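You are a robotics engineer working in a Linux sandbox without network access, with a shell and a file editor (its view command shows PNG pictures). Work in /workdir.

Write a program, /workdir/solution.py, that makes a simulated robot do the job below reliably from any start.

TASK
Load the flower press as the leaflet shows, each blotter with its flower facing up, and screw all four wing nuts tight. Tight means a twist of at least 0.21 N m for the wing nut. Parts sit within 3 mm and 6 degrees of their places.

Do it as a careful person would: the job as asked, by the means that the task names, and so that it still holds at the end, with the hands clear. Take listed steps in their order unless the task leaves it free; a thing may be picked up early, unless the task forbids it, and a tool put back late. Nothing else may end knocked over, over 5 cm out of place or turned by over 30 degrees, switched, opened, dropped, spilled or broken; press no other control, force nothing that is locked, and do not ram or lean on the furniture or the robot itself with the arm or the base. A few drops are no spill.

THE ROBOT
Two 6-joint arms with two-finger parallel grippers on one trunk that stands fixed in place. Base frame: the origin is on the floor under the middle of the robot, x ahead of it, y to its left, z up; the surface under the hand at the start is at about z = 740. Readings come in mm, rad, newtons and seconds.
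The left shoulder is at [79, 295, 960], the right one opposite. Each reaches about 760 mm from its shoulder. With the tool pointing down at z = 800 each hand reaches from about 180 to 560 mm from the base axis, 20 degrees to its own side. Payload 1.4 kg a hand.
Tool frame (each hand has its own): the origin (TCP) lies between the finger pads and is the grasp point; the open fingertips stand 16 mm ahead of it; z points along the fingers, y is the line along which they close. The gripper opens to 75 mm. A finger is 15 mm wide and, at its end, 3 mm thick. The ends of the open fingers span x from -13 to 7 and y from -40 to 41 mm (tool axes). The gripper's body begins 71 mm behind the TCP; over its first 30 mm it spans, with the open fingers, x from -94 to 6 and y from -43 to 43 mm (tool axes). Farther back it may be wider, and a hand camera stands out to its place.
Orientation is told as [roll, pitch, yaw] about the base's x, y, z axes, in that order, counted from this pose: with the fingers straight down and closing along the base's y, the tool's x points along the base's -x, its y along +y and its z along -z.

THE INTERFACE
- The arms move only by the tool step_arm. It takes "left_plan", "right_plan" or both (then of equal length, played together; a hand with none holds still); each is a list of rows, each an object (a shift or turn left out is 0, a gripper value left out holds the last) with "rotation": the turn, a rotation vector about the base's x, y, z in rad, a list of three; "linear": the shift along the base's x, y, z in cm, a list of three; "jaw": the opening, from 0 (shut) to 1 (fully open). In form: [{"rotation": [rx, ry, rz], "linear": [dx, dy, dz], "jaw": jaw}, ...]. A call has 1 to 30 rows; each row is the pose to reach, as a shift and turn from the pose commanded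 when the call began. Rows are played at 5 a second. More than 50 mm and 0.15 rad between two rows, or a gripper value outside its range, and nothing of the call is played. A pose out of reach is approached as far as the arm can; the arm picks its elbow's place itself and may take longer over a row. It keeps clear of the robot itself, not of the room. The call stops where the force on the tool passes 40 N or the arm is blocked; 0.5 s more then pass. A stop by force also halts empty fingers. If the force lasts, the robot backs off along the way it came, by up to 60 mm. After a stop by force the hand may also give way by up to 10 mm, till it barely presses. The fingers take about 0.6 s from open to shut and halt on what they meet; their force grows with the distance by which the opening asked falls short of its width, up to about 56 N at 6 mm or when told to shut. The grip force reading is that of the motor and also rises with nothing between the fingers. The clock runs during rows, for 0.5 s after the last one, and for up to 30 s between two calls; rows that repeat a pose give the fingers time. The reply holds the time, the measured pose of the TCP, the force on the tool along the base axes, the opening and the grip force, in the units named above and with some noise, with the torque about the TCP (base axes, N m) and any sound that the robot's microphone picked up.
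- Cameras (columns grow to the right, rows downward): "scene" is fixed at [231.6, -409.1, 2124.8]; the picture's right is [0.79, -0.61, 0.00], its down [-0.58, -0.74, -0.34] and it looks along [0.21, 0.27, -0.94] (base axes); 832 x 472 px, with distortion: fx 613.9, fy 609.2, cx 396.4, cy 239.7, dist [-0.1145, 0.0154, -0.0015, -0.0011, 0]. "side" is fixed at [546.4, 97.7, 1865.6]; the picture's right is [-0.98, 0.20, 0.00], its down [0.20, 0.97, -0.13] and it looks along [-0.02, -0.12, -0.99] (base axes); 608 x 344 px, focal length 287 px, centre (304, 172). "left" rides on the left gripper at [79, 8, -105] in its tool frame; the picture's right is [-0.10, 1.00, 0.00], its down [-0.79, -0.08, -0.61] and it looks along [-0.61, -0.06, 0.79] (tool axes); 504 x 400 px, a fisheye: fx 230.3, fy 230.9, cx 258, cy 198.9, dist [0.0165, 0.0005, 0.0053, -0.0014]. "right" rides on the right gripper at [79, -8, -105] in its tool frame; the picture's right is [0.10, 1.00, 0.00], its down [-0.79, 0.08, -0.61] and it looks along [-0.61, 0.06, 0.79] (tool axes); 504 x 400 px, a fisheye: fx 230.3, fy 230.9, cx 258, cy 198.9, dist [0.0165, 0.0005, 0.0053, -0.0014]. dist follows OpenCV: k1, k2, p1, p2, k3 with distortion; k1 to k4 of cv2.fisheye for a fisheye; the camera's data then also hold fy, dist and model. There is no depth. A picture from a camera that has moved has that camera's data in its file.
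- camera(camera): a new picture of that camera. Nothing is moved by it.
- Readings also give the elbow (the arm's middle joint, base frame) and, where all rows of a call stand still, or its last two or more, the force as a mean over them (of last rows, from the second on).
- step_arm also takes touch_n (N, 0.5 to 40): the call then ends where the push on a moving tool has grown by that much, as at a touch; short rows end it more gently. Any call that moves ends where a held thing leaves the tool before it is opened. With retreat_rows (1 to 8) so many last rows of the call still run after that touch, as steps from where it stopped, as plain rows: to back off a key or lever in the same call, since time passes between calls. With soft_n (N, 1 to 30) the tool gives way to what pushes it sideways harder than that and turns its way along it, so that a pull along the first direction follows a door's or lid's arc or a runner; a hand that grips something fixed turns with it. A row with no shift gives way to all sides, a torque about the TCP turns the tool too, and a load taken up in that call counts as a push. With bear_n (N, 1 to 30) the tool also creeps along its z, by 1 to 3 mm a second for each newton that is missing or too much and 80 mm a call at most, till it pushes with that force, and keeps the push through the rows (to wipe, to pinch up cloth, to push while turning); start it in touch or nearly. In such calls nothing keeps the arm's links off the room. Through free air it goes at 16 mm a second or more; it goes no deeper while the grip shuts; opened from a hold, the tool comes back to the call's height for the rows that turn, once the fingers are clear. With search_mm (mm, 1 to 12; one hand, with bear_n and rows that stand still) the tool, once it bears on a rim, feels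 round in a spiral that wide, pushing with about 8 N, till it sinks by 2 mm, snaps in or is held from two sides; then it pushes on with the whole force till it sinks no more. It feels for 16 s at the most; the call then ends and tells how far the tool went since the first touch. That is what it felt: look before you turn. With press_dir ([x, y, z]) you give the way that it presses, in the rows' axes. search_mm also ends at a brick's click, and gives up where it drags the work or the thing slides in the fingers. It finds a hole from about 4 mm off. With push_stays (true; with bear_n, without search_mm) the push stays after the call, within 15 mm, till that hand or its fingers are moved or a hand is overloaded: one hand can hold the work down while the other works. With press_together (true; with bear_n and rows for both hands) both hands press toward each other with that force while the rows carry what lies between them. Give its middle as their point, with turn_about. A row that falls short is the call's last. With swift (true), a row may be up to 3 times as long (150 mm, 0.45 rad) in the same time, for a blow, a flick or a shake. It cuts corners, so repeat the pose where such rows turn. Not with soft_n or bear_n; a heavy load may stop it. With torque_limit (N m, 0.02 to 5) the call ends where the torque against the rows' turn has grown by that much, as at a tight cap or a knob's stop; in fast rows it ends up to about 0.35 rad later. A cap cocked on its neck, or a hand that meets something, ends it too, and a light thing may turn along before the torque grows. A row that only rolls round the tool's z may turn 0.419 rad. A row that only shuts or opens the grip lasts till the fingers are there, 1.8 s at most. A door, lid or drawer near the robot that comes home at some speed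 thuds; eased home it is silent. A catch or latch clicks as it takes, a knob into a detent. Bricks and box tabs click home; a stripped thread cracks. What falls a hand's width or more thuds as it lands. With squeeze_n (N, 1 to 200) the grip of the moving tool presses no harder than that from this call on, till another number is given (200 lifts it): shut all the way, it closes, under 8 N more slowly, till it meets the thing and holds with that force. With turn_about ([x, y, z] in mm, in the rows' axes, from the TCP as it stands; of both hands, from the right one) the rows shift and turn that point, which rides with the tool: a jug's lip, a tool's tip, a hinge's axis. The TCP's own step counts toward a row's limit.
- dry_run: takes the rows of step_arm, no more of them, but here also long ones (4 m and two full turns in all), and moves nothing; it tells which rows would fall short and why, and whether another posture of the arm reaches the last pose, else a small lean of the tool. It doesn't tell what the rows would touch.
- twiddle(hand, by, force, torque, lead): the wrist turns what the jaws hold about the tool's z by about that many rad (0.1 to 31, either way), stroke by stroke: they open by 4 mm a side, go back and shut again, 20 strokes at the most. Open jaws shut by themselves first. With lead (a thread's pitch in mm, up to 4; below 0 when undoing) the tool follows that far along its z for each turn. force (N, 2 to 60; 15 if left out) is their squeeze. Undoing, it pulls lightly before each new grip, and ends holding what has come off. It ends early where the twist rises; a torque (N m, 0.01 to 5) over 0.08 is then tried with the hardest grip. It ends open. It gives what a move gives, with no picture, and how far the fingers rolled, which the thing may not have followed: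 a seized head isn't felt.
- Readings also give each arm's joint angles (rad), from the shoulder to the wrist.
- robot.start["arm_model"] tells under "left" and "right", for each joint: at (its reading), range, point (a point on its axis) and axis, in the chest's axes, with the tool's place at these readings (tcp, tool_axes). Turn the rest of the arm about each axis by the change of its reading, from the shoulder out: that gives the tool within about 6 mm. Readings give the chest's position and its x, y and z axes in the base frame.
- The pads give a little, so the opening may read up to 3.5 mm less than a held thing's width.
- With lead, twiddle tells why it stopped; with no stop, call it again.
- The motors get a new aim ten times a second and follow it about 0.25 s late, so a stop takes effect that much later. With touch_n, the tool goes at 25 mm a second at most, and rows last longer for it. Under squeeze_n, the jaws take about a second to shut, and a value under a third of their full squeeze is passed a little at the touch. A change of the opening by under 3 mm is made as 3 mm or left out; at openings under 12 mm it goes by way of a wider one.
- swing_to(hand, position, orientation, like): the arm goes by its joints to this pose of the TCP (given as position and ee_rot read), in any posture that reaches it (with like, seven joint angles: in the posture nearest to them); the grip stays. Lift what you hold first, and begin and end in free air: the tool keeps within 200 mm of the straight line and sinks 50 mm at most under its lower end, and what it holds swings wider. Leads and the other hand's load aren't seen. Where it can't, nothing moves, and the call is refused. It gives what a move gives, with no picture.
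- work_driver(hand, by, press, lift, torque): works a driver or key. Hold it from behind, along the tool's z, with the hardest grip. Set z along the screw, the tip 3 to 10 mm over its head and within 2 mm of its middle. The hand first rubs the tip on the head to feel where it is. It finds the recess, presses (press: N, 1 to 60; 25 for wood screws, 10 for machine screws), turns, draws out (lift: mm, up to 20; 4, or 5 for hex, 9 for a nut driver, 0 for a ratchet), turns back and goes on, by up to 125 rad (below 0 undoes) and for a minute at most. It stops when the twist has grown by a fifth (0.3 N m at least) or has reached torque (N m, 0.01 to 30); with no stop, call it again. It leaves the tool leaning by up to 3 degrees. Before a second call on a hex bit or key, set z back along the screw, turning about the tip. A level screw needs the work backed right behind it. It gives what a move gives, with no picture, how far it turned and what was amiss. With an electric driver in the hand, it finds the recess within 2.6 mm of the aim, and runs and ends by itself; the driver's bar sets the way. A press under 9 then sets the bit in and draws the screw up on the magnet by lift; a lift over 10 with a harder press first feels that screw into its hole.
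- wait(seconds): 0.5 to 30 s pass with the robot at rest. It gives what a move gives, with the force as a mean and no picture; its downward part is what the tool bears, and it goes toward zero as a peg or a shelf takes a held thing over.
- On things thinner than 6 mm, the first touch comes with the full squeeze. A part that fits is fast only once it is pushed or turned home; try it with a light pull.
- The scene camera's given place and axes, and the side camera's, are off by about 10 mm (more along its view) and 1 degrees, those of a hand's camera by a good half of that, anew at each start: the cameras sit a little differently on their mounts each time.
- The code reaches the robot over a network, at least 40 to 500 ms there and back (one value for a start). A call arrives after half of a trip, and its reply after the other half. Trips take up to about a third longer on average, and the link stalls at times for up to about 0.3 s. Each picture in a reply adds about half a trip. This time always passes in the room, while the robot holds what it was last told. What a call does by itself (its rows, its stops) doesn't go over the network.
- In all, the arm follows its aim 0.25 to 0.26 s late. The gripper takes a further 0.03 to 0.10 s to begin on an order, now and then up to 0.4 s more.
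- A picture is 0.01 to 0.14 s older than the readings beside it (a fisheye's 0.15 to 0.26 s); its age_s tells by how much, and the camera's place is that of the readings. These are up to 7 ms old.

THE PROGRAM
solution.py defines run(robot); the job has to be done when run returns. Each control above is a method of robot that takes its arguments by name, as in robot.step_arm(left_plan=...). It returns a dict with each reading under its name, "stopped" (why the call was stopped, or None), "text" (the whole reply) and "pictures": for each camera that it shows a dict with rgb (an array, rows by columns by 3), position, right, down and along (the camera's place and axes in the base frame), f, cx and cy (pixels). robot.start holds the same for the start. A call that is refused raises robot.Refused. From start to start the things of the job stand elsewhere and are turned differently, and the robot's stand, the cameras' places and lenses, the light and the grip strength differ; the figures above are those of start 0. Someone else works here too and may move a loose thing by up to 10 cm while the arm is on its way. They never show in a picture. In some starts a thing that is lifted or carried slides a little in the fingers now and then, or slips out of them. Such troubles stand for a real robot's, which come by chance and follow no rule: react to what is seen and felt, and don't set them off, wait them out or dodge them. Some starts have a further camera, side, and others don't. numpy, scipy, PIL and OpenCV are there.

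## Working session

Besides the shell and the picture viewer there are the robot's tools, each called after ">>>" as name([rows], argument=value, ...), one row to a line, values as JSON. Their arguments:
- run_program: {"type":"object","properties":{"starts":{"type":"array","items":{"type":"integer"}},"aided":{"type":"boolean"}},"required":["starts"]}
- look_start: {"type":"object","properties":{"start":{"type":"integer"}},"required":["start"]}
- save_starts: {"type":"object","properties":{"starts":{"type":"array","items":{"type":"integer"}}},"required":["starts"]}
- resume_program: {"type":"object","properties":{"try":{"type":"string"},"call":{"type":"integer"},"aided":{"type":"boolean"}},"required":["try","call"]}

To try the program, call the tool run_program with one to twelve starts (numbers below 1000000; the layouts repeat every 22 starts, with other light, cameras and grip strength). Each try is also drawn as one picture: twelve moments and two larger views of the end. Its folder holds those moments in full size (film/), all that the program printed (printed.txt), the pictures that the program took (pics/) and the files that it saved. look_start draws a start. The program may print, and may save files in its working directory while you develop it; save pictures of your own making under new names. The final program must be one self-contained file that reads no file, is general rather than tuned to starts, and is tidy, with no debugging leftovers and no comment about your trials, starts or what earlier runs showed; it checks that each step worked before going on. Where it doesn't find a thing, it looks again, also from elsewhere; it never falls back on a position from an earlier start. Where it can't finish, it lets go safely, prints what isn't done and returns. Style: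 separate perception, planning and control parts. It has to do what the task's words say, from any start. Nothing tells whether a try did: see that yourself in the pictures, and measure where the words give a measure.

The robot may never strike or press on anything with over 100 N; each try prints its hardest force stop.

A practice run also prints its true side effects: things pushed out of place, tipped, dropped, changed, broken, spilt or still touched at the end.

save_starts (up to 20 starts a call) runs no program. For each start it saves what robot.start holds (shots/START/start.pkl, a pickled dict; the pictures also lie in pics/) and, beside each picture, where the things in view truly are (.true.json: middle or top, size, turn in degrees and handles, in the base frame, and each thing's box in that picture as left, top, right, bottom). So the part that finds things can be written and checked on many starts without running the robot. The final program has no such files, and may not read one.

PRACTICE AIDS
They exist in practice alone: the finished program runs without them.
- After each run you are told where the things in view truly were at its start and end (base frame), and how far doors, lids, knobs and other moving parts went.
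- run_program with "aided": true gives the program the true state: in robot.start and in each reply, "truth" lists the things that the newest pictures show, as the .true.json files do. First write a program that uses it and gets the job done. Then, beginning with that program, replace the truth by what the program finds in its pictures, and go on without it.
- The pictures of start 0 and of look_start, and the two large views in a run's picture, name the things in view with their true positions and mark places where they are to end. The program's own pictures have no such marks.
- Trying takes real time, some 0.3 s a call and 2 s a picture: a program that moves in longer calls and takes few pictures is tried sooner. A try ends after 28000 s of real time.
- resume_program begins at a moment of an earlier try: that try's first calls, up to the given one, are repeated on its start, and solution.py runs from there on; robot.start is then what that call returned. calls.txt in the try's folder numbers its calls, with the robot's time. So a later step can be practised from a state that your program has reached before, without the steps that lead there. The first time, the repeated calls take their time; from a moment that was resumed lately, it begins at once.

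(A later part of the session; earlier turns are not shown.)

```bash
cd /workdir; cat src/p4_planning.py
```

```text
# ======================================================================================
# Planning: where parts belong, how to take them, where to put them, and the ways there
# ======================================================================================

TRAVEL_Z = 865.0
WORK_X = 335.0
LEAST_ROOM = 0.03
PITCHES = np.arange(-0.54, 0.67, 0.06)
# From where the gripper's body to where its camera would meet the table.
RIGHTING_PITCHES = np.linspace(-0.6, 0.98, 19)
TIPPING_LEAN, WINGS_DOWN_LEAN = 0.72, 1.85
GRASP_DEPTH = {"washer": 5.0, "nut": 7.5}
PUSH_OPENING = 6.0
SQUEEZE = {"felt": 7.0, "washer": 15.0, "nut": 15.0}
FIRM_SQUEEZE = {"washer": 25.0, "nut": 45.0}


def leaflet_steps():
    """The parts in the leaflet's order, each with its seat in the base's frame."""
    steps, top = [], BASE_HEIGHT
    for layer in LAYERS:
        steps += [(kind, level_pose(0, stack * STUD_Y, top + underside(kind), 0)) for kind, stack in zip(layer, (1, -1))]
        top += THICKNESS[layer[0]]
    for kind in BRASS:
        steps += [(kind, level_pose(*stud_tip(*stud)[:2], top + underside(kind), 0)) for stud in STUDS]
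        top += THICKNESS["washer"]
    return steps


def heading_of(pose):
    """The yaw at which a tool closes along the pose's y axis."""
    return np.arctan2(-pose[0, 1], pose[1, 1])


def lies_over(body):
    return body.kind == "nut" and lean_of(body.pose) > 0.5


def unrest(pose):
    """How badly a part comes to rest if it is let go in this pose.

    Below 1 it comes to stand. A nut that can't be brought that far is best laid on its wing tips, as it can't roll there.
    """
    lean = lean_of(pose)
    return lean if lean < TIPPING_LEAN else 1 + abs(lean - NUT_REST_LEANS[-1]) / 2 + abs(pose[2, 1]) / 2


def aloft(arm, pose):
    """The pose lifted to the height for travel, and set as much more upright as the arm needs it there."""
    options = []
    for share in np.linspace(0, 1, 6):
        eased = swung(pose, pose[:3, 3], share * np.cross(UP, pose[:3, 2]))
        hull = apply(eased, arm.HULL)
        by_beam = hull[hull[:, 0] < arm.BEAM_X + 40, 2]
        options.append(raised(eased, max(0.0, TRAVEL_Z - pose[2, 3], *(arm.BEAM_Z + 20 - by_beam))))
        if arm.room(options[-1]) > LEAST_ROOM:
            break
    return max(options, key=arm.room)


def route(arm, goal):
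    """Poses that take the tool to the goal: directly if it is near, else up, across by the joints and down."""
    twist = twist_between(arm.pose, goal)
    if np.linalg.norm(twist[:2]) < 20 and np.linalg.norm(twist[3:]) < 0.25:
        return [goal]
    first, last = (arm.angles_for(aloft(arm, pose))[0] for pose in (arm.pose, goal))
    shares = np.linspace(0, 1, int(np.abs(last - first).max() / 0.12) + 2)
    return [aloft(arm, arm.true_pose(first + (last - first) * share)) for share in shares] + [goal]


def viewpoint(arm, point, distance, swing=0.0):
    """The most upright pose in reach that aims the tool at the point, turned aside by the swing; None if there is none."""
    bearing = np.arctan2(*(point - arm.points[0])[1::-1])
    for pitch in PITCHES[PITCHES > -0.01]:
        pose = tool_pose(point, 0.6 * bearing + swing, pitch) @ make_pose(-UP * distance)
        if arm.room(pose) > LEAST_ROOM:
            return pose
    return None


def finger_points(levels, openings):
    """Points, in the tool frame, that outline the fingers at these levels and openings."""
    return np.array([[x, side * (opening / 2 + depth), level]
                     for level, back, thickness in zip(levels, *finger_at(np.array(levels)))
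                     for x in np.linspace(back, FINGER_FRONT, 5) for depth in (0, thickness)
                     for side in (-1, 1) for opening in openings])


@functools.lru_cache(maxsize=None)
def hand_points(opening, width):
    """Points on the fingertips as they close, on the fingers behind them, and on the gripper's body and camera."""
    bulk = [grid(np.linspace(-98, 6, 6), np.linspace(-43, 43, 5), -58), grid([50, 75], [-30, 0, 30], -105)]
    return (finger_points([FINGER_REACH, 13.0, 8.0, 2.0], np.linspace(opening, width, 3)),
            finger_points(np.arange(-4.0, -60.0, -6.0), [opening]), np.vstack([part.reshape(-1, 3) for part in bulk]))


def fingertip_height(pose):
    return apply(pose, [[x, 0, FINGER_REACH] for x in (FINGER_BACK[0], FINGER_FRONT)])[:, 2].min()


def lowest_point(tool, body):
    """The height of the fingertips or of the body that they hold, whichever is lower, with the tool at this pose."""
    return min(apply(tool @ body.local, body.points)[:, 2].min(), fingertip_height(tool))


def headroom(relief, pose, opening, width, within=2, shifts=np.zeros(3)):
    """How far the hand at the pose, or at each shift from it, is above all within so many mm of its fingertips."""
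    parts = [apply(pose, points) + shifts[..., None, :] for points in hand_points(round(opening), round(width))]
    return np.min([(part[..., 2] - relief.height(part, near)).min(-1) - margin
                   for part, near, margin in zip(parts, (within, within + 1, 10), (0, 1, 3))], axis=0)


class Grasp:
    """A pinch on a body, told relative to it so that it follows the estimate.

    The pads close along the body's y turned by the heading, and take a plate so far along from its middle.
    Pads that close across a lying nut's wings pass between them and take the upper half of its hub.
    """

    def __init__(self, arm, body, heading, pitch, along=0.0, slack=0.0):
        self.arm, self.body, self.heading, self.pitch = arm, body, heading, pitch
        self.along, self.slack = along, slack
        self.by_hub = lies_over(body) and abs(np.sin(heading)) > 0.7
        self.depth = 5.0 if self.by_hub else GRASP_DEPTH.get(body.kind) or underside(body.kind) + 3.5
        self.ahead, self.lift, self.grounded, self.firmness = 0.0, 0.0, False, 0.0
        self.follow()

    def follow(self):
        """Takes in the body's present pose, and gives the tool's."""
        if self.body.kind in PLATES:
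            self.line = self.body.pose @ level_pose(self.along, 0, 0, self.heading)
            self.contacts = apply(self.line, [[0, side * PLATE_WIDTH / 2, 0] for side in (-1, 1)])
        else:
            rotation = turn(UP * (heading_of(self.body.pose) + self.heading))
            points = apply(self.body.pose, self.body.parts[0] if self.by_hub else self.body.points)
            points = points[points[:, 2] > points[:, 2].max() - 5.5] if self.by_hub else points
            reaches = [side * points @ rotation[:, 1] for side in (-1, 1)]
            self.contacts = np.array([points[reach > reach.max() - 0.6].mean(0) for reach in reaches])
            self.line = make_pose(self.contacts.mean(0), rotation)
        self.width = (self.contacts[1] - self.contacts[0]) @ self.line[:3, 1]
        self.forward = unit(np.cross(self.line[:3, 1], UP))
        self.deepest = self.line @ tool_pose(np.zeros(3), 0, self.pitch) @ make_pose(UP * (self.depth - FINGER_REACH))
        return self.pose

    @property
    def opening(self):
        return self.width + self.slack

    @property
    def pose(self):
        return shifted(self.deepest, self.ahead * self.forward + self.lift * UP)

    def skew(self):
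        """How far the pads are from lying square on the body."""
        if self.by_hub:
            return 1.5 * abs(self.forward @ self.body.pose[:3, 2])
        return abs((self.contacts[1] - self.contacts[0]) @ self.forward) / self.width

    def _holds(self, shifts):
        """How far both contacts lie within the pads, for each shift of the tool from its deepest pose."""
        x, _, z = apply(inverse(self.deepest), self.contacts - shifts[:, None]).transpose(2, 0, 1)
        return np.min([FINGER_REACH - z, 1.5 * (FINGER_FRONT - x), 1.5 * (x - finger_at(z)[0])], axis=(0, 2))

    def go_deep(self, relief, within, aheads=np.arange(-9.0, 9.1, 1.0)):
        """Comes as deep as the things below allow, so far ahead as holds best, and gives the share that holds.

        A grasp is grounded if the fingertips come down on what the body lies on, which makes their height sure.
        """
        shifts = np.outer(aheads, self.forward)
        shifts[:, 2] = np.maximum(-headroom(relief, self.deepest, self.opening, self.width, within, shifts), 0)
        holds = np.array([self._holds(shifts + error * self.forward) for error in (0.0, -1.3, 1.3)])
        best = (np.minimum(holds.min(0), 4.0) - 0.04 * np.abs(aheads)).argmax()
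        self.ahead, self.lift = aheads[best], shifts[best, 2]
        lowest = apply(self.body.pose, self.body.points)[:, 2].min()
        self.grounded = self.lift > 0 and fingertip_height(self.pose) < lowest + 2.0
        return np.clip(holds[0, best] * (2.0 if self.grounded else 1.0) / min(self.depth, 6.0), 0, 1)

    def promise(self):
        """How well the grasp serves to stand a lying nut up, at once or by laying it down anew.

        Wing tips that lie on the table are a sure hold, and the hub is one while they don't.
        """
        local = inverse(self.pose) @ self.body.pose
        left = min(unrest(tool_pose(np.zeros(3), 0, pitch) @ local) for pitch in RIGHTING_PITCHES)
        rights = left < TIPPING_LEAN - 0.1
        if self.by_hub != (lean_of(self.body.pose) > WINGS_DOWN_LEAN):
            return 0.9 * rights
        return -0.2 if rights or self.by_hub else -0.5

    def suits(self, opening):
        """Whether the fingers' opening shows that they have the body between them, and nothing else."""
        if self.by_hub:
            return 6.0 < opening < 13.0
        return self.width * (0.65 if self.body.kind == "felt" else 0.8) < opening < self.width + 4


def likes(pose, others):
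    """How many of the other poses are much like this one."""
    return sum(np.linalg.norm(twist_between(other, pose) / spread(25, 25, 0.4, 0.5)) < 1 for other in others)


def grasps_of(scene, body, tried=()):
    """The grasps on the body that are in reach and clear of the other things, the best first.

    Tried are tool poses that haven't led to a part being put on; grasps like them come later.
    """
    relief, scored, lying = scene.relief(body), [], lies_over(body)
    headings = np.arange(24) * np.pi / 12 if lying or body.kind == "washer" else (0.0, np.pi)
    alongs = (0.0, -14.0, 14.0, -28.0, 28.0, -42.0, 42.0) if body.kind in PLATES else (0.0,)
    pitches = RIGHTING_PITCHES[:-3] if lying else PITCHES[::2] if body.kind == "washer" else PITCHES
    for arm, heading, pitch, along in itertools.product(scene.arms.values(), headings, pitches, alongs):
        grasp = Grasp(arm, body, heading, pitch, along)
        room = arm.room(grasp.pose) if grasp.skew() < 0.6 else 0.0
        if room < LEAST_ROOM or arm.room(raised(grasp.pose, 60)) < LEAST_ROOM / 2:
            continue
        merit = 2 * min(room, 0.12) - 0.006 * abs(along) - 0.6 * grasp.skew() - 0.05 * abs(heading_of(grasp.pose))
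        merit += (grasp.promise() - 0.1 * abs(pitch) if lying else -0.5 * abs(pitch)) - 0.4 * likes(grasp.pose, tried)
        for slack in (13.0, 7.0):
            grasp = Grasp(arm, body, heading, pitch, along, slack)
            roomy, grasp.firmness = grasp.go_deep(relief, 4), grasp.go_deep(relief, 2)
            if grasp.firmness > 0.15 and arm.room(grasp.pose) > LEAST_ROOM / 2:
                own_side = 1e-4 * body.position[1] * arm.side
                scored.append((merit + 0.6 * (roomy + grasp.firmness) + 0.03 * slack + own_side, grasp))
    return [grasp for _, grasp in sorted(scored, key=lambda pair: -pair[0])]


def ways_out(relief, points, farthest_x):
    """Level shifts that take the points past everything to where there is more room, each with its merit, the best first."""
    shifts, ground = [], points[:, 2].min()
    for angle, length in itertools.product(np.arange(16) * np.pi / 8, (12.0, 24.0, 48.0, 96.0)):
        way = turn(UP * angle)[:, 0]
        track = points + np.arange(4.0, length + 1, 4.0)[:, None, None] * way
        if (relief.height(track) < track[..., 2] + 2.5).all() and track[-1, :, 0].max() < farthest_x:
            room = sum((relief.height(track[-1], within) < ground + 2.5).all() for within in (3, 6, 9, 15))
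            shifts.append((room - length * (2 + way[0]) / 150, way * length))
    return sorted(shifts, key=lambda pair: -pair[0])


def plan_push(scene, body, tried):
    """An arm, poses along which its fingertips sweep a hemmed-in part free, and the part's shift; None if there are none."""
    others, everything, points = scene.relief(body), scene.relief(), apply(body.pose, body.points)
    short_of_leaflet = max(tray.position[0] for tray in scene.known("tray")) + TRAY_X + 40
    middle, pushes, shifts = points.mean(0), [], ways_out(others, points, short_of_leaflet)[:16]
    pitches = PITCHES[PITCHES > -0.01][1::2]
    for (merit, shift), arm, yaw, pitch in itertools.product(shifts, scene.arms.values(), np.linspace(-1, 1, 5), pitches):
        way, length = unit(shift), np.linalg.norm(shift)
        tool = tool_pose(middle + way * ((points - middle) @ way).min(), yaw, pitch) @ make_pose(-UP * FINGER_REACH)
        poses = [shifted(tool, way * along) for along in np.linspace(-12, length - 3, 3 + int(length / 10))]
        if arm.room(poses[0], poses[-1]) < LEAST_ROOM:
            continue
        lifts = [-headroom(others if index else everything, pose, PUSH_OPENING, PUSH_OPENING) for index, pose in enumerate(poses)]
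        poses = [raised(pose, max(lifts[index:])) for index, pose in enumerate(poses)]
        bite = (points[:, 2].max() - fingertip_height(poses[1])) / np.ptp(points[:, 2])
        if bite > 0.2:
            pushes.append((merit + 2 * min(bite, 0.7) - pitch - 0.2 * abs(yaw) - 1.5 * likes(poses[0], tried), arm, poses, shift))
    return max(pushes, key=lambda push: push[0])[1:] if pushes else None


def lying_on(scene, body):
    """The loose plates that rest on the body."""
    points = apply(body.pose, grid(*(np.arange(low + 2, high - 1, 2) for low, high in body.boxes[0].T[:2]), 0))
    return [other for other in scene.loose(*PLATES) if other is not body and other.position[2] > body.position[2] + 1
            and (Relief([other]).height(points) > body.position[2]).mean() > 0.03]


def plan_loading(scene, body, seat, tried):
    """A grasp with which one hand brings the body to the seat, and the seat turned to suit it; None if there is none."""
    if lies_over(body) or lying_on(scene, body):
        return None
    base = scene.base.pose
    if body.kind in PLATES:
        yaws = [np.pi * round(wrap(yaw_of(body.pose) - yaw_of(base)) / np.pi)]
    else:
        yaws = np.arange(24) * np.pi / 12
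    seats = [seat @ level_pose(0, 0, 0, yaw) for yaw in yaws]
    for grasp in grasps_of(scene, body, tried)[:150]:
        tools = [base @ turned @ inverse(body.pose) @ grasp.pose for turned in seats]
        rooms = np.array([grasp.arm.room(tool, raised(tool, 60)) for tool in tools])
        if rooms.max() > LEAST_ROOM:
            ease = np.minimum(rooms, 0.2) - 0.03 * np.abs([heading_of(tool) for tool in tools]) - (rooms <= LEAST_ROOM)
            return grasp, seats[ease.argmax()]
    return None


def can_be_righted(scene, relief, pose):
    """Whether a nut that lies in this pose, or nearly, can be taken so that one pitch of the hand stands it up."""
    yaws = np.arctan2(pose[1, 2], pose[0, 2]) + np.array([-0.25, 0.0, 0.25])
    tools = [tool_pose(apply(pose, UP * WING_TIP_Z), yaw, RIGHTING_PITCHES[0]) @ make_pose(-UP * 12) for yaw in yaws]
    tools = [raised(tool, TABLE_Z + 0.5 - fingertip_height(tool)) for tool in tools]
    return (abs(yaws[1]) < 1.6 and all(headroom(relief, tool, 44, 31) > -1 for tool in tools)
            and any(arm.room(*tools, raised(tools[1], 60)) > 2 * LEAST_ROOM for arm in scene.arms.values()))


def plan_putting_down(scene, arm, body, near, reserved, tried):
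    """A tool pose that sets the held body on bare table near a point, as upright as can be; None if there is none.

    Reserved are poses of the base that have to stay free.
    """
    relief = Relief([other for other in scene.inventory if other is not body], [(pose, scene.base) for pose in reserved])
    nearest_x = max(tray.position[0] for tray in scene.known("tray")) - (300 if body.kind in PLATES else 275)
    spots = grid(np.arange(230, 460, 15.0), np.arange(-420, 421, 15.0), TABLE_Z).reshape(-1, 3)
    spots = spots[np.argsort(np.linalg.norm(spots[:, :2] - near, axis=1))]
    pitches = RIGHTING_PITCHES if body.kind == "nut" else PITCHES
    tilts = (0.0, -0.55, 0.55) if body.kind == "nut" and abs(body.local[1, 2]) > 0.7 else (0.0,)
    tools = [tool_pose(np.zeros(3), *angles) for angles in itertools.product(np.arange(-9, 10) * np.pi / 12, pitches, tilts)]

    def awkwardness(tool):
        pose = tool @ body.local
        turned = 0.3 * abs(yaw_of(pose)) if body.kind in PLATES else 0.04 * abs(heading_of(tool))
        return unrest(pose) + turned + 0.1 * abs(tool[2, 0])

    second_best = None
    for tool in sorted(tools, key=awkwardness)[:240]:
        pose = tool @ body.local
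        tool = shifted(tool, np.r_[-pose[:2, 3], 0.1 - lowest_point(tool, body)])
        places = spots[:, None] + apply(tool @ body.local, body.edges[0].points)
        free = (relief.gap(places).min(1) > (22 if body.kind in PLATES else 45)) & (places[..., 0].min(1) > nearest_x)
        for goal in (shifted(tool, spot) for spot in spots[free][:120:5]):
            if (arm.room(goal, raised(goal, 50)) > LEAST_ROOM and not likes(goal, tried)
                    and headroom(relief, goal, arm.opening + 12, arm.opening) > -2.5):
                if unrest(pose) < 1 or body.kind != "nut" or can_be_righted(scene, relief, goal @ body.local):
                    return goal
                second_best = goal if second_best is None else second_best
    return second_best


def base_outline(pose):
    return apply(pose, Edges.rectangle(BASE_LENGTH / 2, BASE_WIDTH / 2, 0, "wood").points)


def base_route(scene):
    """Poses along which the base slides out from between the trays to where the hands reach its studs from above."""
    trays, poses = Relief(scene.known("tray")), [scene.base.pose]

    def cost(pose):
        return 0.05 * abs(pose[1, 3]) + 25 * abs(yaw_of(pose)) - min(trays.gap(base_outline(pose)).min(), 16)

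    for _ in range(60):
        (x, y), yaw = poses[-1][:2, 3], yaw_of(poses[-1])
        options = [level_pose(x + np.clip(WORK_X - x, -12, 12), y + shift, TABLE_Z, yaw + swing)
                   for shift in (0, -3, 3, -8, 8) for swing in (0, -0.02, 0.02)]
        best = min(options, key=cost)
        if np.allclose(best, poses[-1]):
            break
        poses.append(best)
    return poses


def in_the_way(scene, poses):
    """The loose parts that the base would meet along these poses."""
    swept = Relief([], [(pose, scene.base) for pose in poses])
    return [body for body in scene.loose(*PLATES, *BRASS) if swept.gap(apply(body.pose, body.points)).min() < 4]


def plan_base_grip(scene, poses):
    """An arm, its tool's pose in the base's frame, and the openings to enter and to hold with; None if there is none.

    The fingers spread between the two near studs, or between the boards once these are on.
    """
    parts = scene.riding_on(scene.base)
    top = max([BASE_HEIGHT] + [body.local[2, 3] + underside(body.kind) for body in parts if body.kind in PLATES])
    if sum(body.kind == "board" for body in parts) == 2:
        point, inward, openings = [-20.0, 0, top], [3.0, 0, -7.0], (20.0, 38.0)
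    else:
        point, inward, openings = [-HOLE_X, 0, STUD_TOP], [7.0, 0, min(6.0, STUD_TOP - top - 22)], (50.0, FULL_OPENING)
    arms = sorted(scene.arms.values(), key=lambda arm: abs(arm.points[0, 1] - scene.base.position[1]))
    for pitch, arm in itertools.product(PITCHES[PITCHES > -0.01], arms):
        local = tool_pose(point, 0, pitch) @ make_pose(inward)
        if arm.room(raised(poses[0] @ local, 50), *(pose @ local for pose in poses[::3] + poses[-1:])) > LEAST_ROOM:
            return arm, local, openings
    return None


def turning_range(arm, point):
    """The lowest and the highest yaw between which the upright tool turns about the point."""
    yaws = np.arange(-3.1, 3.11, 0.05)
    runs, _ = ndimage.label([arm.room(tool_pose(point, yaw)) > 0.02 for yaw in yaws])
    longest = yaws[runs == np.bincount(runs, runs > 0).argmax()]
    return (longest[0], longest[-1]) if runs.any() else (0.0, 0.0)


def turning_arm(scene, stud):
    """The arm that turns a nut on this stud of the base best, and its range of yaws."""
    point = apply(scene.base.pose, stud_tip(*stud))
    ranges = [(arm, turning_range(arm, point)) for arm in scene.arms.values()]
    return max(ranges, key=lambda pair: min(np.ptp(pair[1]), 3.5) - 0.001 * abs(pair[0].points[0, 1] - point[1]))
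```

```bash
cd /workdir; cat src/p5_control.py src/p7_job.py
```

```text
# ======================================================================================
# Control: one hand's moves, grips and looks
# ======================================================================================

class Setback(Exception):
    """A step didn't work as planned."""


class ShortOfReach(Setback):
    """The arm has stopped short of a pose."""


class Hand:
    """Drives one arm by the poses its tool is truly to have, and feeds the scene with its readings and pictures."""

    ROWS_PER_CALL = 30

    def __init__(self, robot, finder, name):
        self.robot, self.finder, self.scene, self.name = robot, finder, finder.scene, name
        self.arm = self.scene.arms[name]
        self.take_in(robot.start)
        self.commanded, self.lag, self.descents, self.view = self.reading, np.zeros(6), 0, None
        picture = robot.start["pictures"][name]
        camera = make_pose(picture["position"], np.array([picture["right"], picture["down"], picture["along"]]).T)
        self.arm.mount = squared_up(inverse(self.reading) @ camera)

    @property
    def pose(self):
        return self.arm.pose

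    @property
    def held(self):
        return next((body for body in self.scene.known() if body.carrier is self.arm), None)

    def take_in(self, reply):
        rotation = Rotation.from_euler("xyz", reply[self.name + "_ee_rot"]).as_matrix() @ TOOL_DOWN
        self.reading = make_pose(reply[self.name + "_position"], rotation)
        self.clock, self.twist_torque = reply["clock"], reply[self.name + "_torque"][2]
        self.arm.opening = reply[self.name + "_width"]
        self.scene.arm_moved(self.arm, self.arm.inverse(self.reading)[0])

    def play(self, commands, opening=None, **options):
        """Plays poses, given as the readings they are to bring; False if a torque limit ended them."""
        for first in range(0, len(commands), self.ROWS_PER_CALL):
            part = commands[first:first + self.ROWS_PER_CALL]
            twists = [twist_between(self.commanded, command) for command in part]
            rows = [{"linear": (twist[:3] / 10).tolist(), "rotation": twist[3:].tolist()} for twist in twists]
            if opening is not None:
                rows[0]["jaw"] = float(np.clip(opening / FULL_OPENING, 0, 1))
            reply = self.robot.step_arm(**{self.name + "_plan": rows}, **options)
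            self.take_in(reply)
            self.commanded = part[-1]
            if reply["stopped"]:
                self._find_command()
                if "torque_limit" in options:
                    return False
                raise Setback(f"the {self.name} hand {reply['stopped'].split(';')[0]}")
            if any(key.startswith(self.name + " hand out of reach") for key in reply):
                self._find_command()
                raise ShortOfReach(f"the {self.name} hand doesn't reach where it is to go")
        return True

    def _find_command(self):
        """After a stop the robot has a command of its own choosing, which shows where the arm comes to rest."""
        self.take_in(self.robot.step_arm(**{self.name + "_plan": [{"linear": [0, 0, 0]}] * 3}))
        self.commanded = self.reading

    def reading_for(self, pose):
        return self.arm.forward(self.arm.angles_for(pose)[0])[0]

    def glide(self, ends, speeds, turn_rate=0.13, hold=3, **options):
        """Goes straight from command to command, at so many mm and rad a row, and holds still for the arm to come to rest."""
        commands = [self.commanded]
        for end, speed in zip(ends, np.broadcast_to(speeds, len(ends))):
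            start = commands[-1]
            twist = twist_between(start, end)
            rows = int(np.ceil(max(np.linalg.norm(twist[:3]) / speed, np.linalg.norm(twist[3:]) / turn_rate, 1)))
            commands += [nudged(start, twist * (row + 1) / rows) for row in range(rows)]
        return self.play(commands[1:] + commands[-1:] * hold, **options)

    def move(self, *poses, speed=35.0, **options):
        return self.glide([self.reading_for(pose) for pose in poses], speed, **options)

    def travel(self, goal, **options):
        self.descents = 0
        for _ in range(4):
            with contextlib.suppress(ShortOfReach):
                self.move(*route(self.arm, goal), **options)
                if np.all(np.abs(twist_between(self.reading, self.commanded)) < spread(10, 12, 0.05, 0.05)):
                    return
                self._find_command()
        raise Setback(f"the {self.name} hand doesn't arrive where it is to go")

    def rise(self):
        """Goes up to the height for travel."""
        if self.pose[2, 3] < TRAVEL_Z - 15:
            self.move(aloft(self.arm, self.pose), speed=12.0)

    def shift(self, height, speed=12.0, **options):
        """Moves the command straight up or down."""
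        self.glide([raised(self.commanded, height)], speed, **options)

    def descend(self, goal, speed=4.0, may_touch=False):
        """Comes down onto the pose from above, aiming off by the lag that the last descents left.

        The joints' friction makes the arm end the same way whenever it comes the same way.
        """
        command = nudged(self.reading_for(goal), self.lag)
        run_up = [raised(command, 12)] * 3 if self.pose[2, 3] < goal[2, 3] + 6 else []
        self.glide(run_up + [command], [15.0] * len(run_up) + [speed])
        change = twist_between(self.reading, self.commanded) - self.lag
        change[2] *= not may_touch
        self.descents += 1
        self.lag = np.clip(self.lag + max(1 / self.descents, 0.6) * change, -spread(8, 7, 0.04, 0.04), spread(8, 16, 0.04, 0.04))

    def settle(self, goal, tolerance, speed=4.0, touch=False):
        """Descends onto the pose, or presses lightly on what is there, until it is met; the distance that is left."""
        for _ in range(4):
            self.descend(raised(goal, -3.0 * touch), speed, touch)
            miss = np.abs((self.pose[:3, 3] - goal[:3, 3]) * [1, 1, 0.4 if touch else 1]).max()
            if miss < tolerance:
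                break
        return miss

    def stir(self, radius):
        """Leads the command round a widening level spiral and back, so that a pressed hole can find its stud."""
        shares = np.arange(1, 21) / 20
        circle = np.stack([np.cos(5 * np.pi * shares), np.sin(5 * np.pi * shares), 0 * shares], 1)
        self.play([shifted(self.commanded, radius * (0.4 + 0.6 * share) * way) for share, way in zip(shares, circle)]
                  + [self.commanded] * 2)

    def set_opening(self, opening, squeeze=200.0):
        self.play([self.commanded] * 2, opening, squeeze_n=squeeze)

    def picture(self):
        return self.robot.camera(camera=self.name)["pictures"][self.name]

    def look(self, seek=()):
        if self.held:
            self.scene.loosen(self.held, spread(0.1, 0.15, 0.003, 0.003))
        if self.held and self.held.kind == "felt":
            self.held.squash = np.clip((self.arm.opening + 0.4) / PLATE_WIDTH, 0.7, 1)
        self.view = self.scene.view_from(self.arm, self.picture())
        self.finder.observe(self.view, self.arm, seek)

    def calibrate_camera(self):
        """Fits the camera's mount to pictures of the fingers; how well they bear it out."""
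        shots = []
        for opening in (34.0, 46.0, 60.0, FULL_OPENING):
            self.set_opening(opening)
            shots.append((self.picture(), self.arm.opening))
        self.arm.mount, support = fit_mount(shots, self.arm.mount)
        return support


class Crew:
    """The two hands, of which one works while the other waits at its own side."""

    def __init__(self, robot, finder):
        self.hands = [Hand(robot, finder, name) for name in finder.scene.arms]

    @property
    def clock(self):
        return max(hand.clock for hand in self.hands)

    def call(self, arm):
        for hand in self.hands:
            if hand.arm is not arm and (hand.pose[1, 3] * hand.arm.side < 290 or hand.pose[2, 3] < TRAVEL_Z - 15):
                self.park(hand)
        return next(hand for hand in self.hands if hand.arm is arm)

    @staticmethod
    def park(hand):
        hand.travel(tool_pose([310, 380 * hand.arm.side, 930]))


# ======================================================================================
# The job
# ======================================================================================

class Job:
    """Goes through the leaflet's steps, and after a setback makes the hands free and tries the step again."""

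    TRIES, PATIENCE = 24, 1500.0

    def __init__(self, robot):
        self.scene = Scene(robot.start)
        self.finder = Finder(self.scene)
        self.crew = Crew(robot, self.finder)
        self.scout = Scout(self.finder, self.crew)
        self.handler, self.screwer = Handler(self.scout), Screwer(self.scout)
        self.troubles = (Setback, robot.Refused)
        self.base_way, self.placed = [], {}
        steps = leaflet_steps()
        nuts = [index for index, (kind, _) in enumerate(steps) if kind == "nut"]
        self.steps = steps
        self.to_do = [("find the kit", self.scout.survey)]
        for index, (kind, seat) in enumerate(steps):
            self.to_do.append((f"put the {self._name(index)} on", functools.partial(self._load, index)))
            if kind == "nut":
                self.to_do.append((f"run the {self._name(index)} down", functools.partial(self._run_down, index)))
        for verb, index in itertools.product(("tighten", "retighten"), nuts):
            self.to_do.append((f"{verb} the {self._name(index)}", functools.partial(self._tighten, index)))
        self.to_do.append(("slide the press back", self._return_base))

    def _name(self, index):
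        kind, seat = self.steps[index]
        end = "" if kind in PLATES else "far " if seat[0, 3] > 0 else "near "
        return f"{end}{'left' if seat[1, 3] > 0 else 'right'} {kind}"

    def carry_out(self):
        while self.to_do and self._persist(*self.to_do[0]):
            self.to_do.pop(0)

    def _persist(self, title, action):
        """Tries a step until it works, so many times and for so many seconds at most."""
        deadline = self.crew.clock + self.PATIENCE
        for _ in range(self.TRIES):
            try:
                action()
                return True
            except self.troubles as trouble:
                print(f"While trying to {title}: {trouble}.")
                self.free_hands()
            if self.crew.clock > deadline:
                break
        return False

    def free_hands(self):
        """Sets down what a hand still holds, and lifts both clear with open fingers."""
        for hand in self.crew.hands:
            for remedy in [self._set_down] * 3 + [self._withdraw]:
                try:
                    remedy(hand)
                except self.troubles as trouble:
                    print(f"While freeing the {hand.name} hand: {trouble}.")

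    def _set_down(self, hand):
        if hand.held:
            hand.rise()
        if hand.held and hand.arm.opening > 3:
            self.handler.put_down(hand, hand.pose[:2, 3], self.base_way)

    def _withdraw(self, hand):
        if hand.held:
            self.scene.lose(hand.held)
        if hand.pose[2, 3] < TRAVEL_Z - 15:
            hand.glide([hand.reading], 10.0)
            hand.set_opening(min(hand.arm.opening + 10, FULL_OPENING))
            hand.rise()

    def _bring_base(self):
        """Makes sure that the base is known and stands where the hands can work on it."""
        scene = self.scene
        self.scout.find("tray", 2)
        self.scout.find("base")
        for _ in range(8):
            poses = base_route(scene)
            if abs(scene.base.position[0] - WORK_X) < 20 and abs(yaw_of(scene.base.pose)) < 0.3 and abs(poses[-1][1, 3] - poses[0][1, 3]) < 45:
                return
            self.base_way = self.base_way or poses
            obstacles = in_the_way(scene, poses)
            if obstacles:
                self._set_aside(obstacles[0], poses)
            else:
                self.handler.slide_base(poses)
        raise Setback("the base doesn't come within reach")

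    def _set_aside(self, body, reserved=()):
        """Moves the body to bare table in front, as upright as can be, or else makes room round it."""
        scene, tried = self.scene, self.handler.tried
        if body.kind in BRASS and not self.finder.is_settled(body):
            self.scout.inspect(body)
        grasps = [] if lying_on(scene, body) else grasps_of(scene, body, tried)
        if not grasps:
            others = lying_on(scene, body) or [other for other in scene.loose(*PLATES, *BRASS) if other is not body]
            gaps = [Relief([other]).gap(apply(body.pose, body.points)).min() for other in others]
            grasps = grasps_of(scene, others[int(np.argmin(gaps))], tried) if others and min(gaps) < 25 else []
        hemmed_in = scene.relief(body).gap(apply(body.pose, body.points)).min() < 12
        change_tack = sum(np.linalg.norm(pose[:3, 3] - body.position) < 45 for pose in tried) % 3 == 2
        if body.kind in BRASS and (not grasps or hemmed_in and (grasps[0].firmness < 0.4) != change_tack):
            push = plan_push(scene, body, tried)
            if push:
                self.handler.push(body, *push)
                return self.scout.inspect(body)
        if not grasps:
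            scene.lose(body)
            raise Setback(f"there is no way to take the {body.kind}")
        self.handler.pick(grasps[0])
        hand, body = self.crew.call(grasps[0].arm), grasps[0].body
        near = (300.0, 0.0) if body.kind in PLATES else (330.0, scene.base.position[1] + 210 * hand.arm.side)
        self.handler.put_down(hand, np.array(near), [*self.base_way, *reserved])
        if body.kind in BRASS:
            self.scout.inspect(body)
        else:
            hand.look(INVENTORY)

    def _load(self, index):
        scene, (kind, seat) = self.scene, self.steps[index]
        for _ in range(12):
            self._bring_base()
            strays = sum(body.strayed for body in scene.missing(kind))
            self.scout.find(kind, max(len(scene.loose(kind)) + strays, 1))
            place = (scene.base.pose @ seat)[:3, 3]
            bodies = sorted(scene.loose(kind), key=lambda body: np.linalg.norm(body.position - place) + 150 * lies_over(body))
            if np.linalg.norm((bodies[0].position - place) * [1, 1, 0.4]) < 4 and lean_of(bodies[0].pose) < 0.1:
                place[2] = max(place[2], bodies[0].position[2] * (kind == "nut"))
                scene.reset(bodies[0], make_pose(place, bodies[0].pose[:3, :3]), spread(0.5, 2, 0.005, 0.01), scene.base)
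                self.placed[index] = bodies[0]
                return
            if kind in BRASS and not self.finder.is_settled(bodies[0]):
                self.scout.inspect(bodies[0])
                continue
            plan = next(filter(None, (plan_loading(scene, body, seat, self.handler.tried) for body in bodies[:4 if kind in PLATES else 1])), None)
            if plan is None:
                self._set_aside(bodies[0])
                continue
            grasp, turned_seat = plan
            self.handler.pick(grasp)
            self.handler.thread(self.crew.call(grasp.arm), turned_seat)
            self.placed[index] = grasp.body
            return
        raise Setback(f"the {kind} doesn't come to lie so that it can be put on")

    def _run_down(self, index):
        if self.placed[index].carrier is not self.scene.base:
            self._load(index)
        self._bring_base()
        self.screwer.run_down(self.placed[index], self.steps[index][1])

    def _tighten(self, index):
        self._bring_base()
        self.screwer.tighten(self.placed[index])

    def _return_base(self):
        """Slides the press back the way it came, as far as that is free, and stops short of the leaflet."""
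        self.scout.find("base")
        others = self.scene.relief(*self.scene.riding_on(self.scene.base))
        poses = list(itertools.takewhile(lambda pose: others.gap(base_outline(pose)).min() > 2, self.base_way[:1:-1]))
        if poses:
            nearest = int(np.argmin([np.linalg.norm(pose[:3, 3] - self.scene.base.position) for pose in poses]))
            self.handler.slide_base([self.scene.base.pose] + poses[nearest:])

    def finish(self):
        self.free_hands()
        for hand in self.crew.hands:
            try:
                self.crew.park(hand)
            except self.troubles as trouble:
                print(f"While parking the {hand.name} hand: {trouble}.")
        if self.to_do:
            print("Not done: " + "; ".join(title for title, _ in self.to_do) + ".")
        else:
            print("The press is loaded and all four wing nuts are tight.")


def run(robot):
    job = Job(robot)
    try:
        job.carry_out()
    finally:
        job.finish()
```

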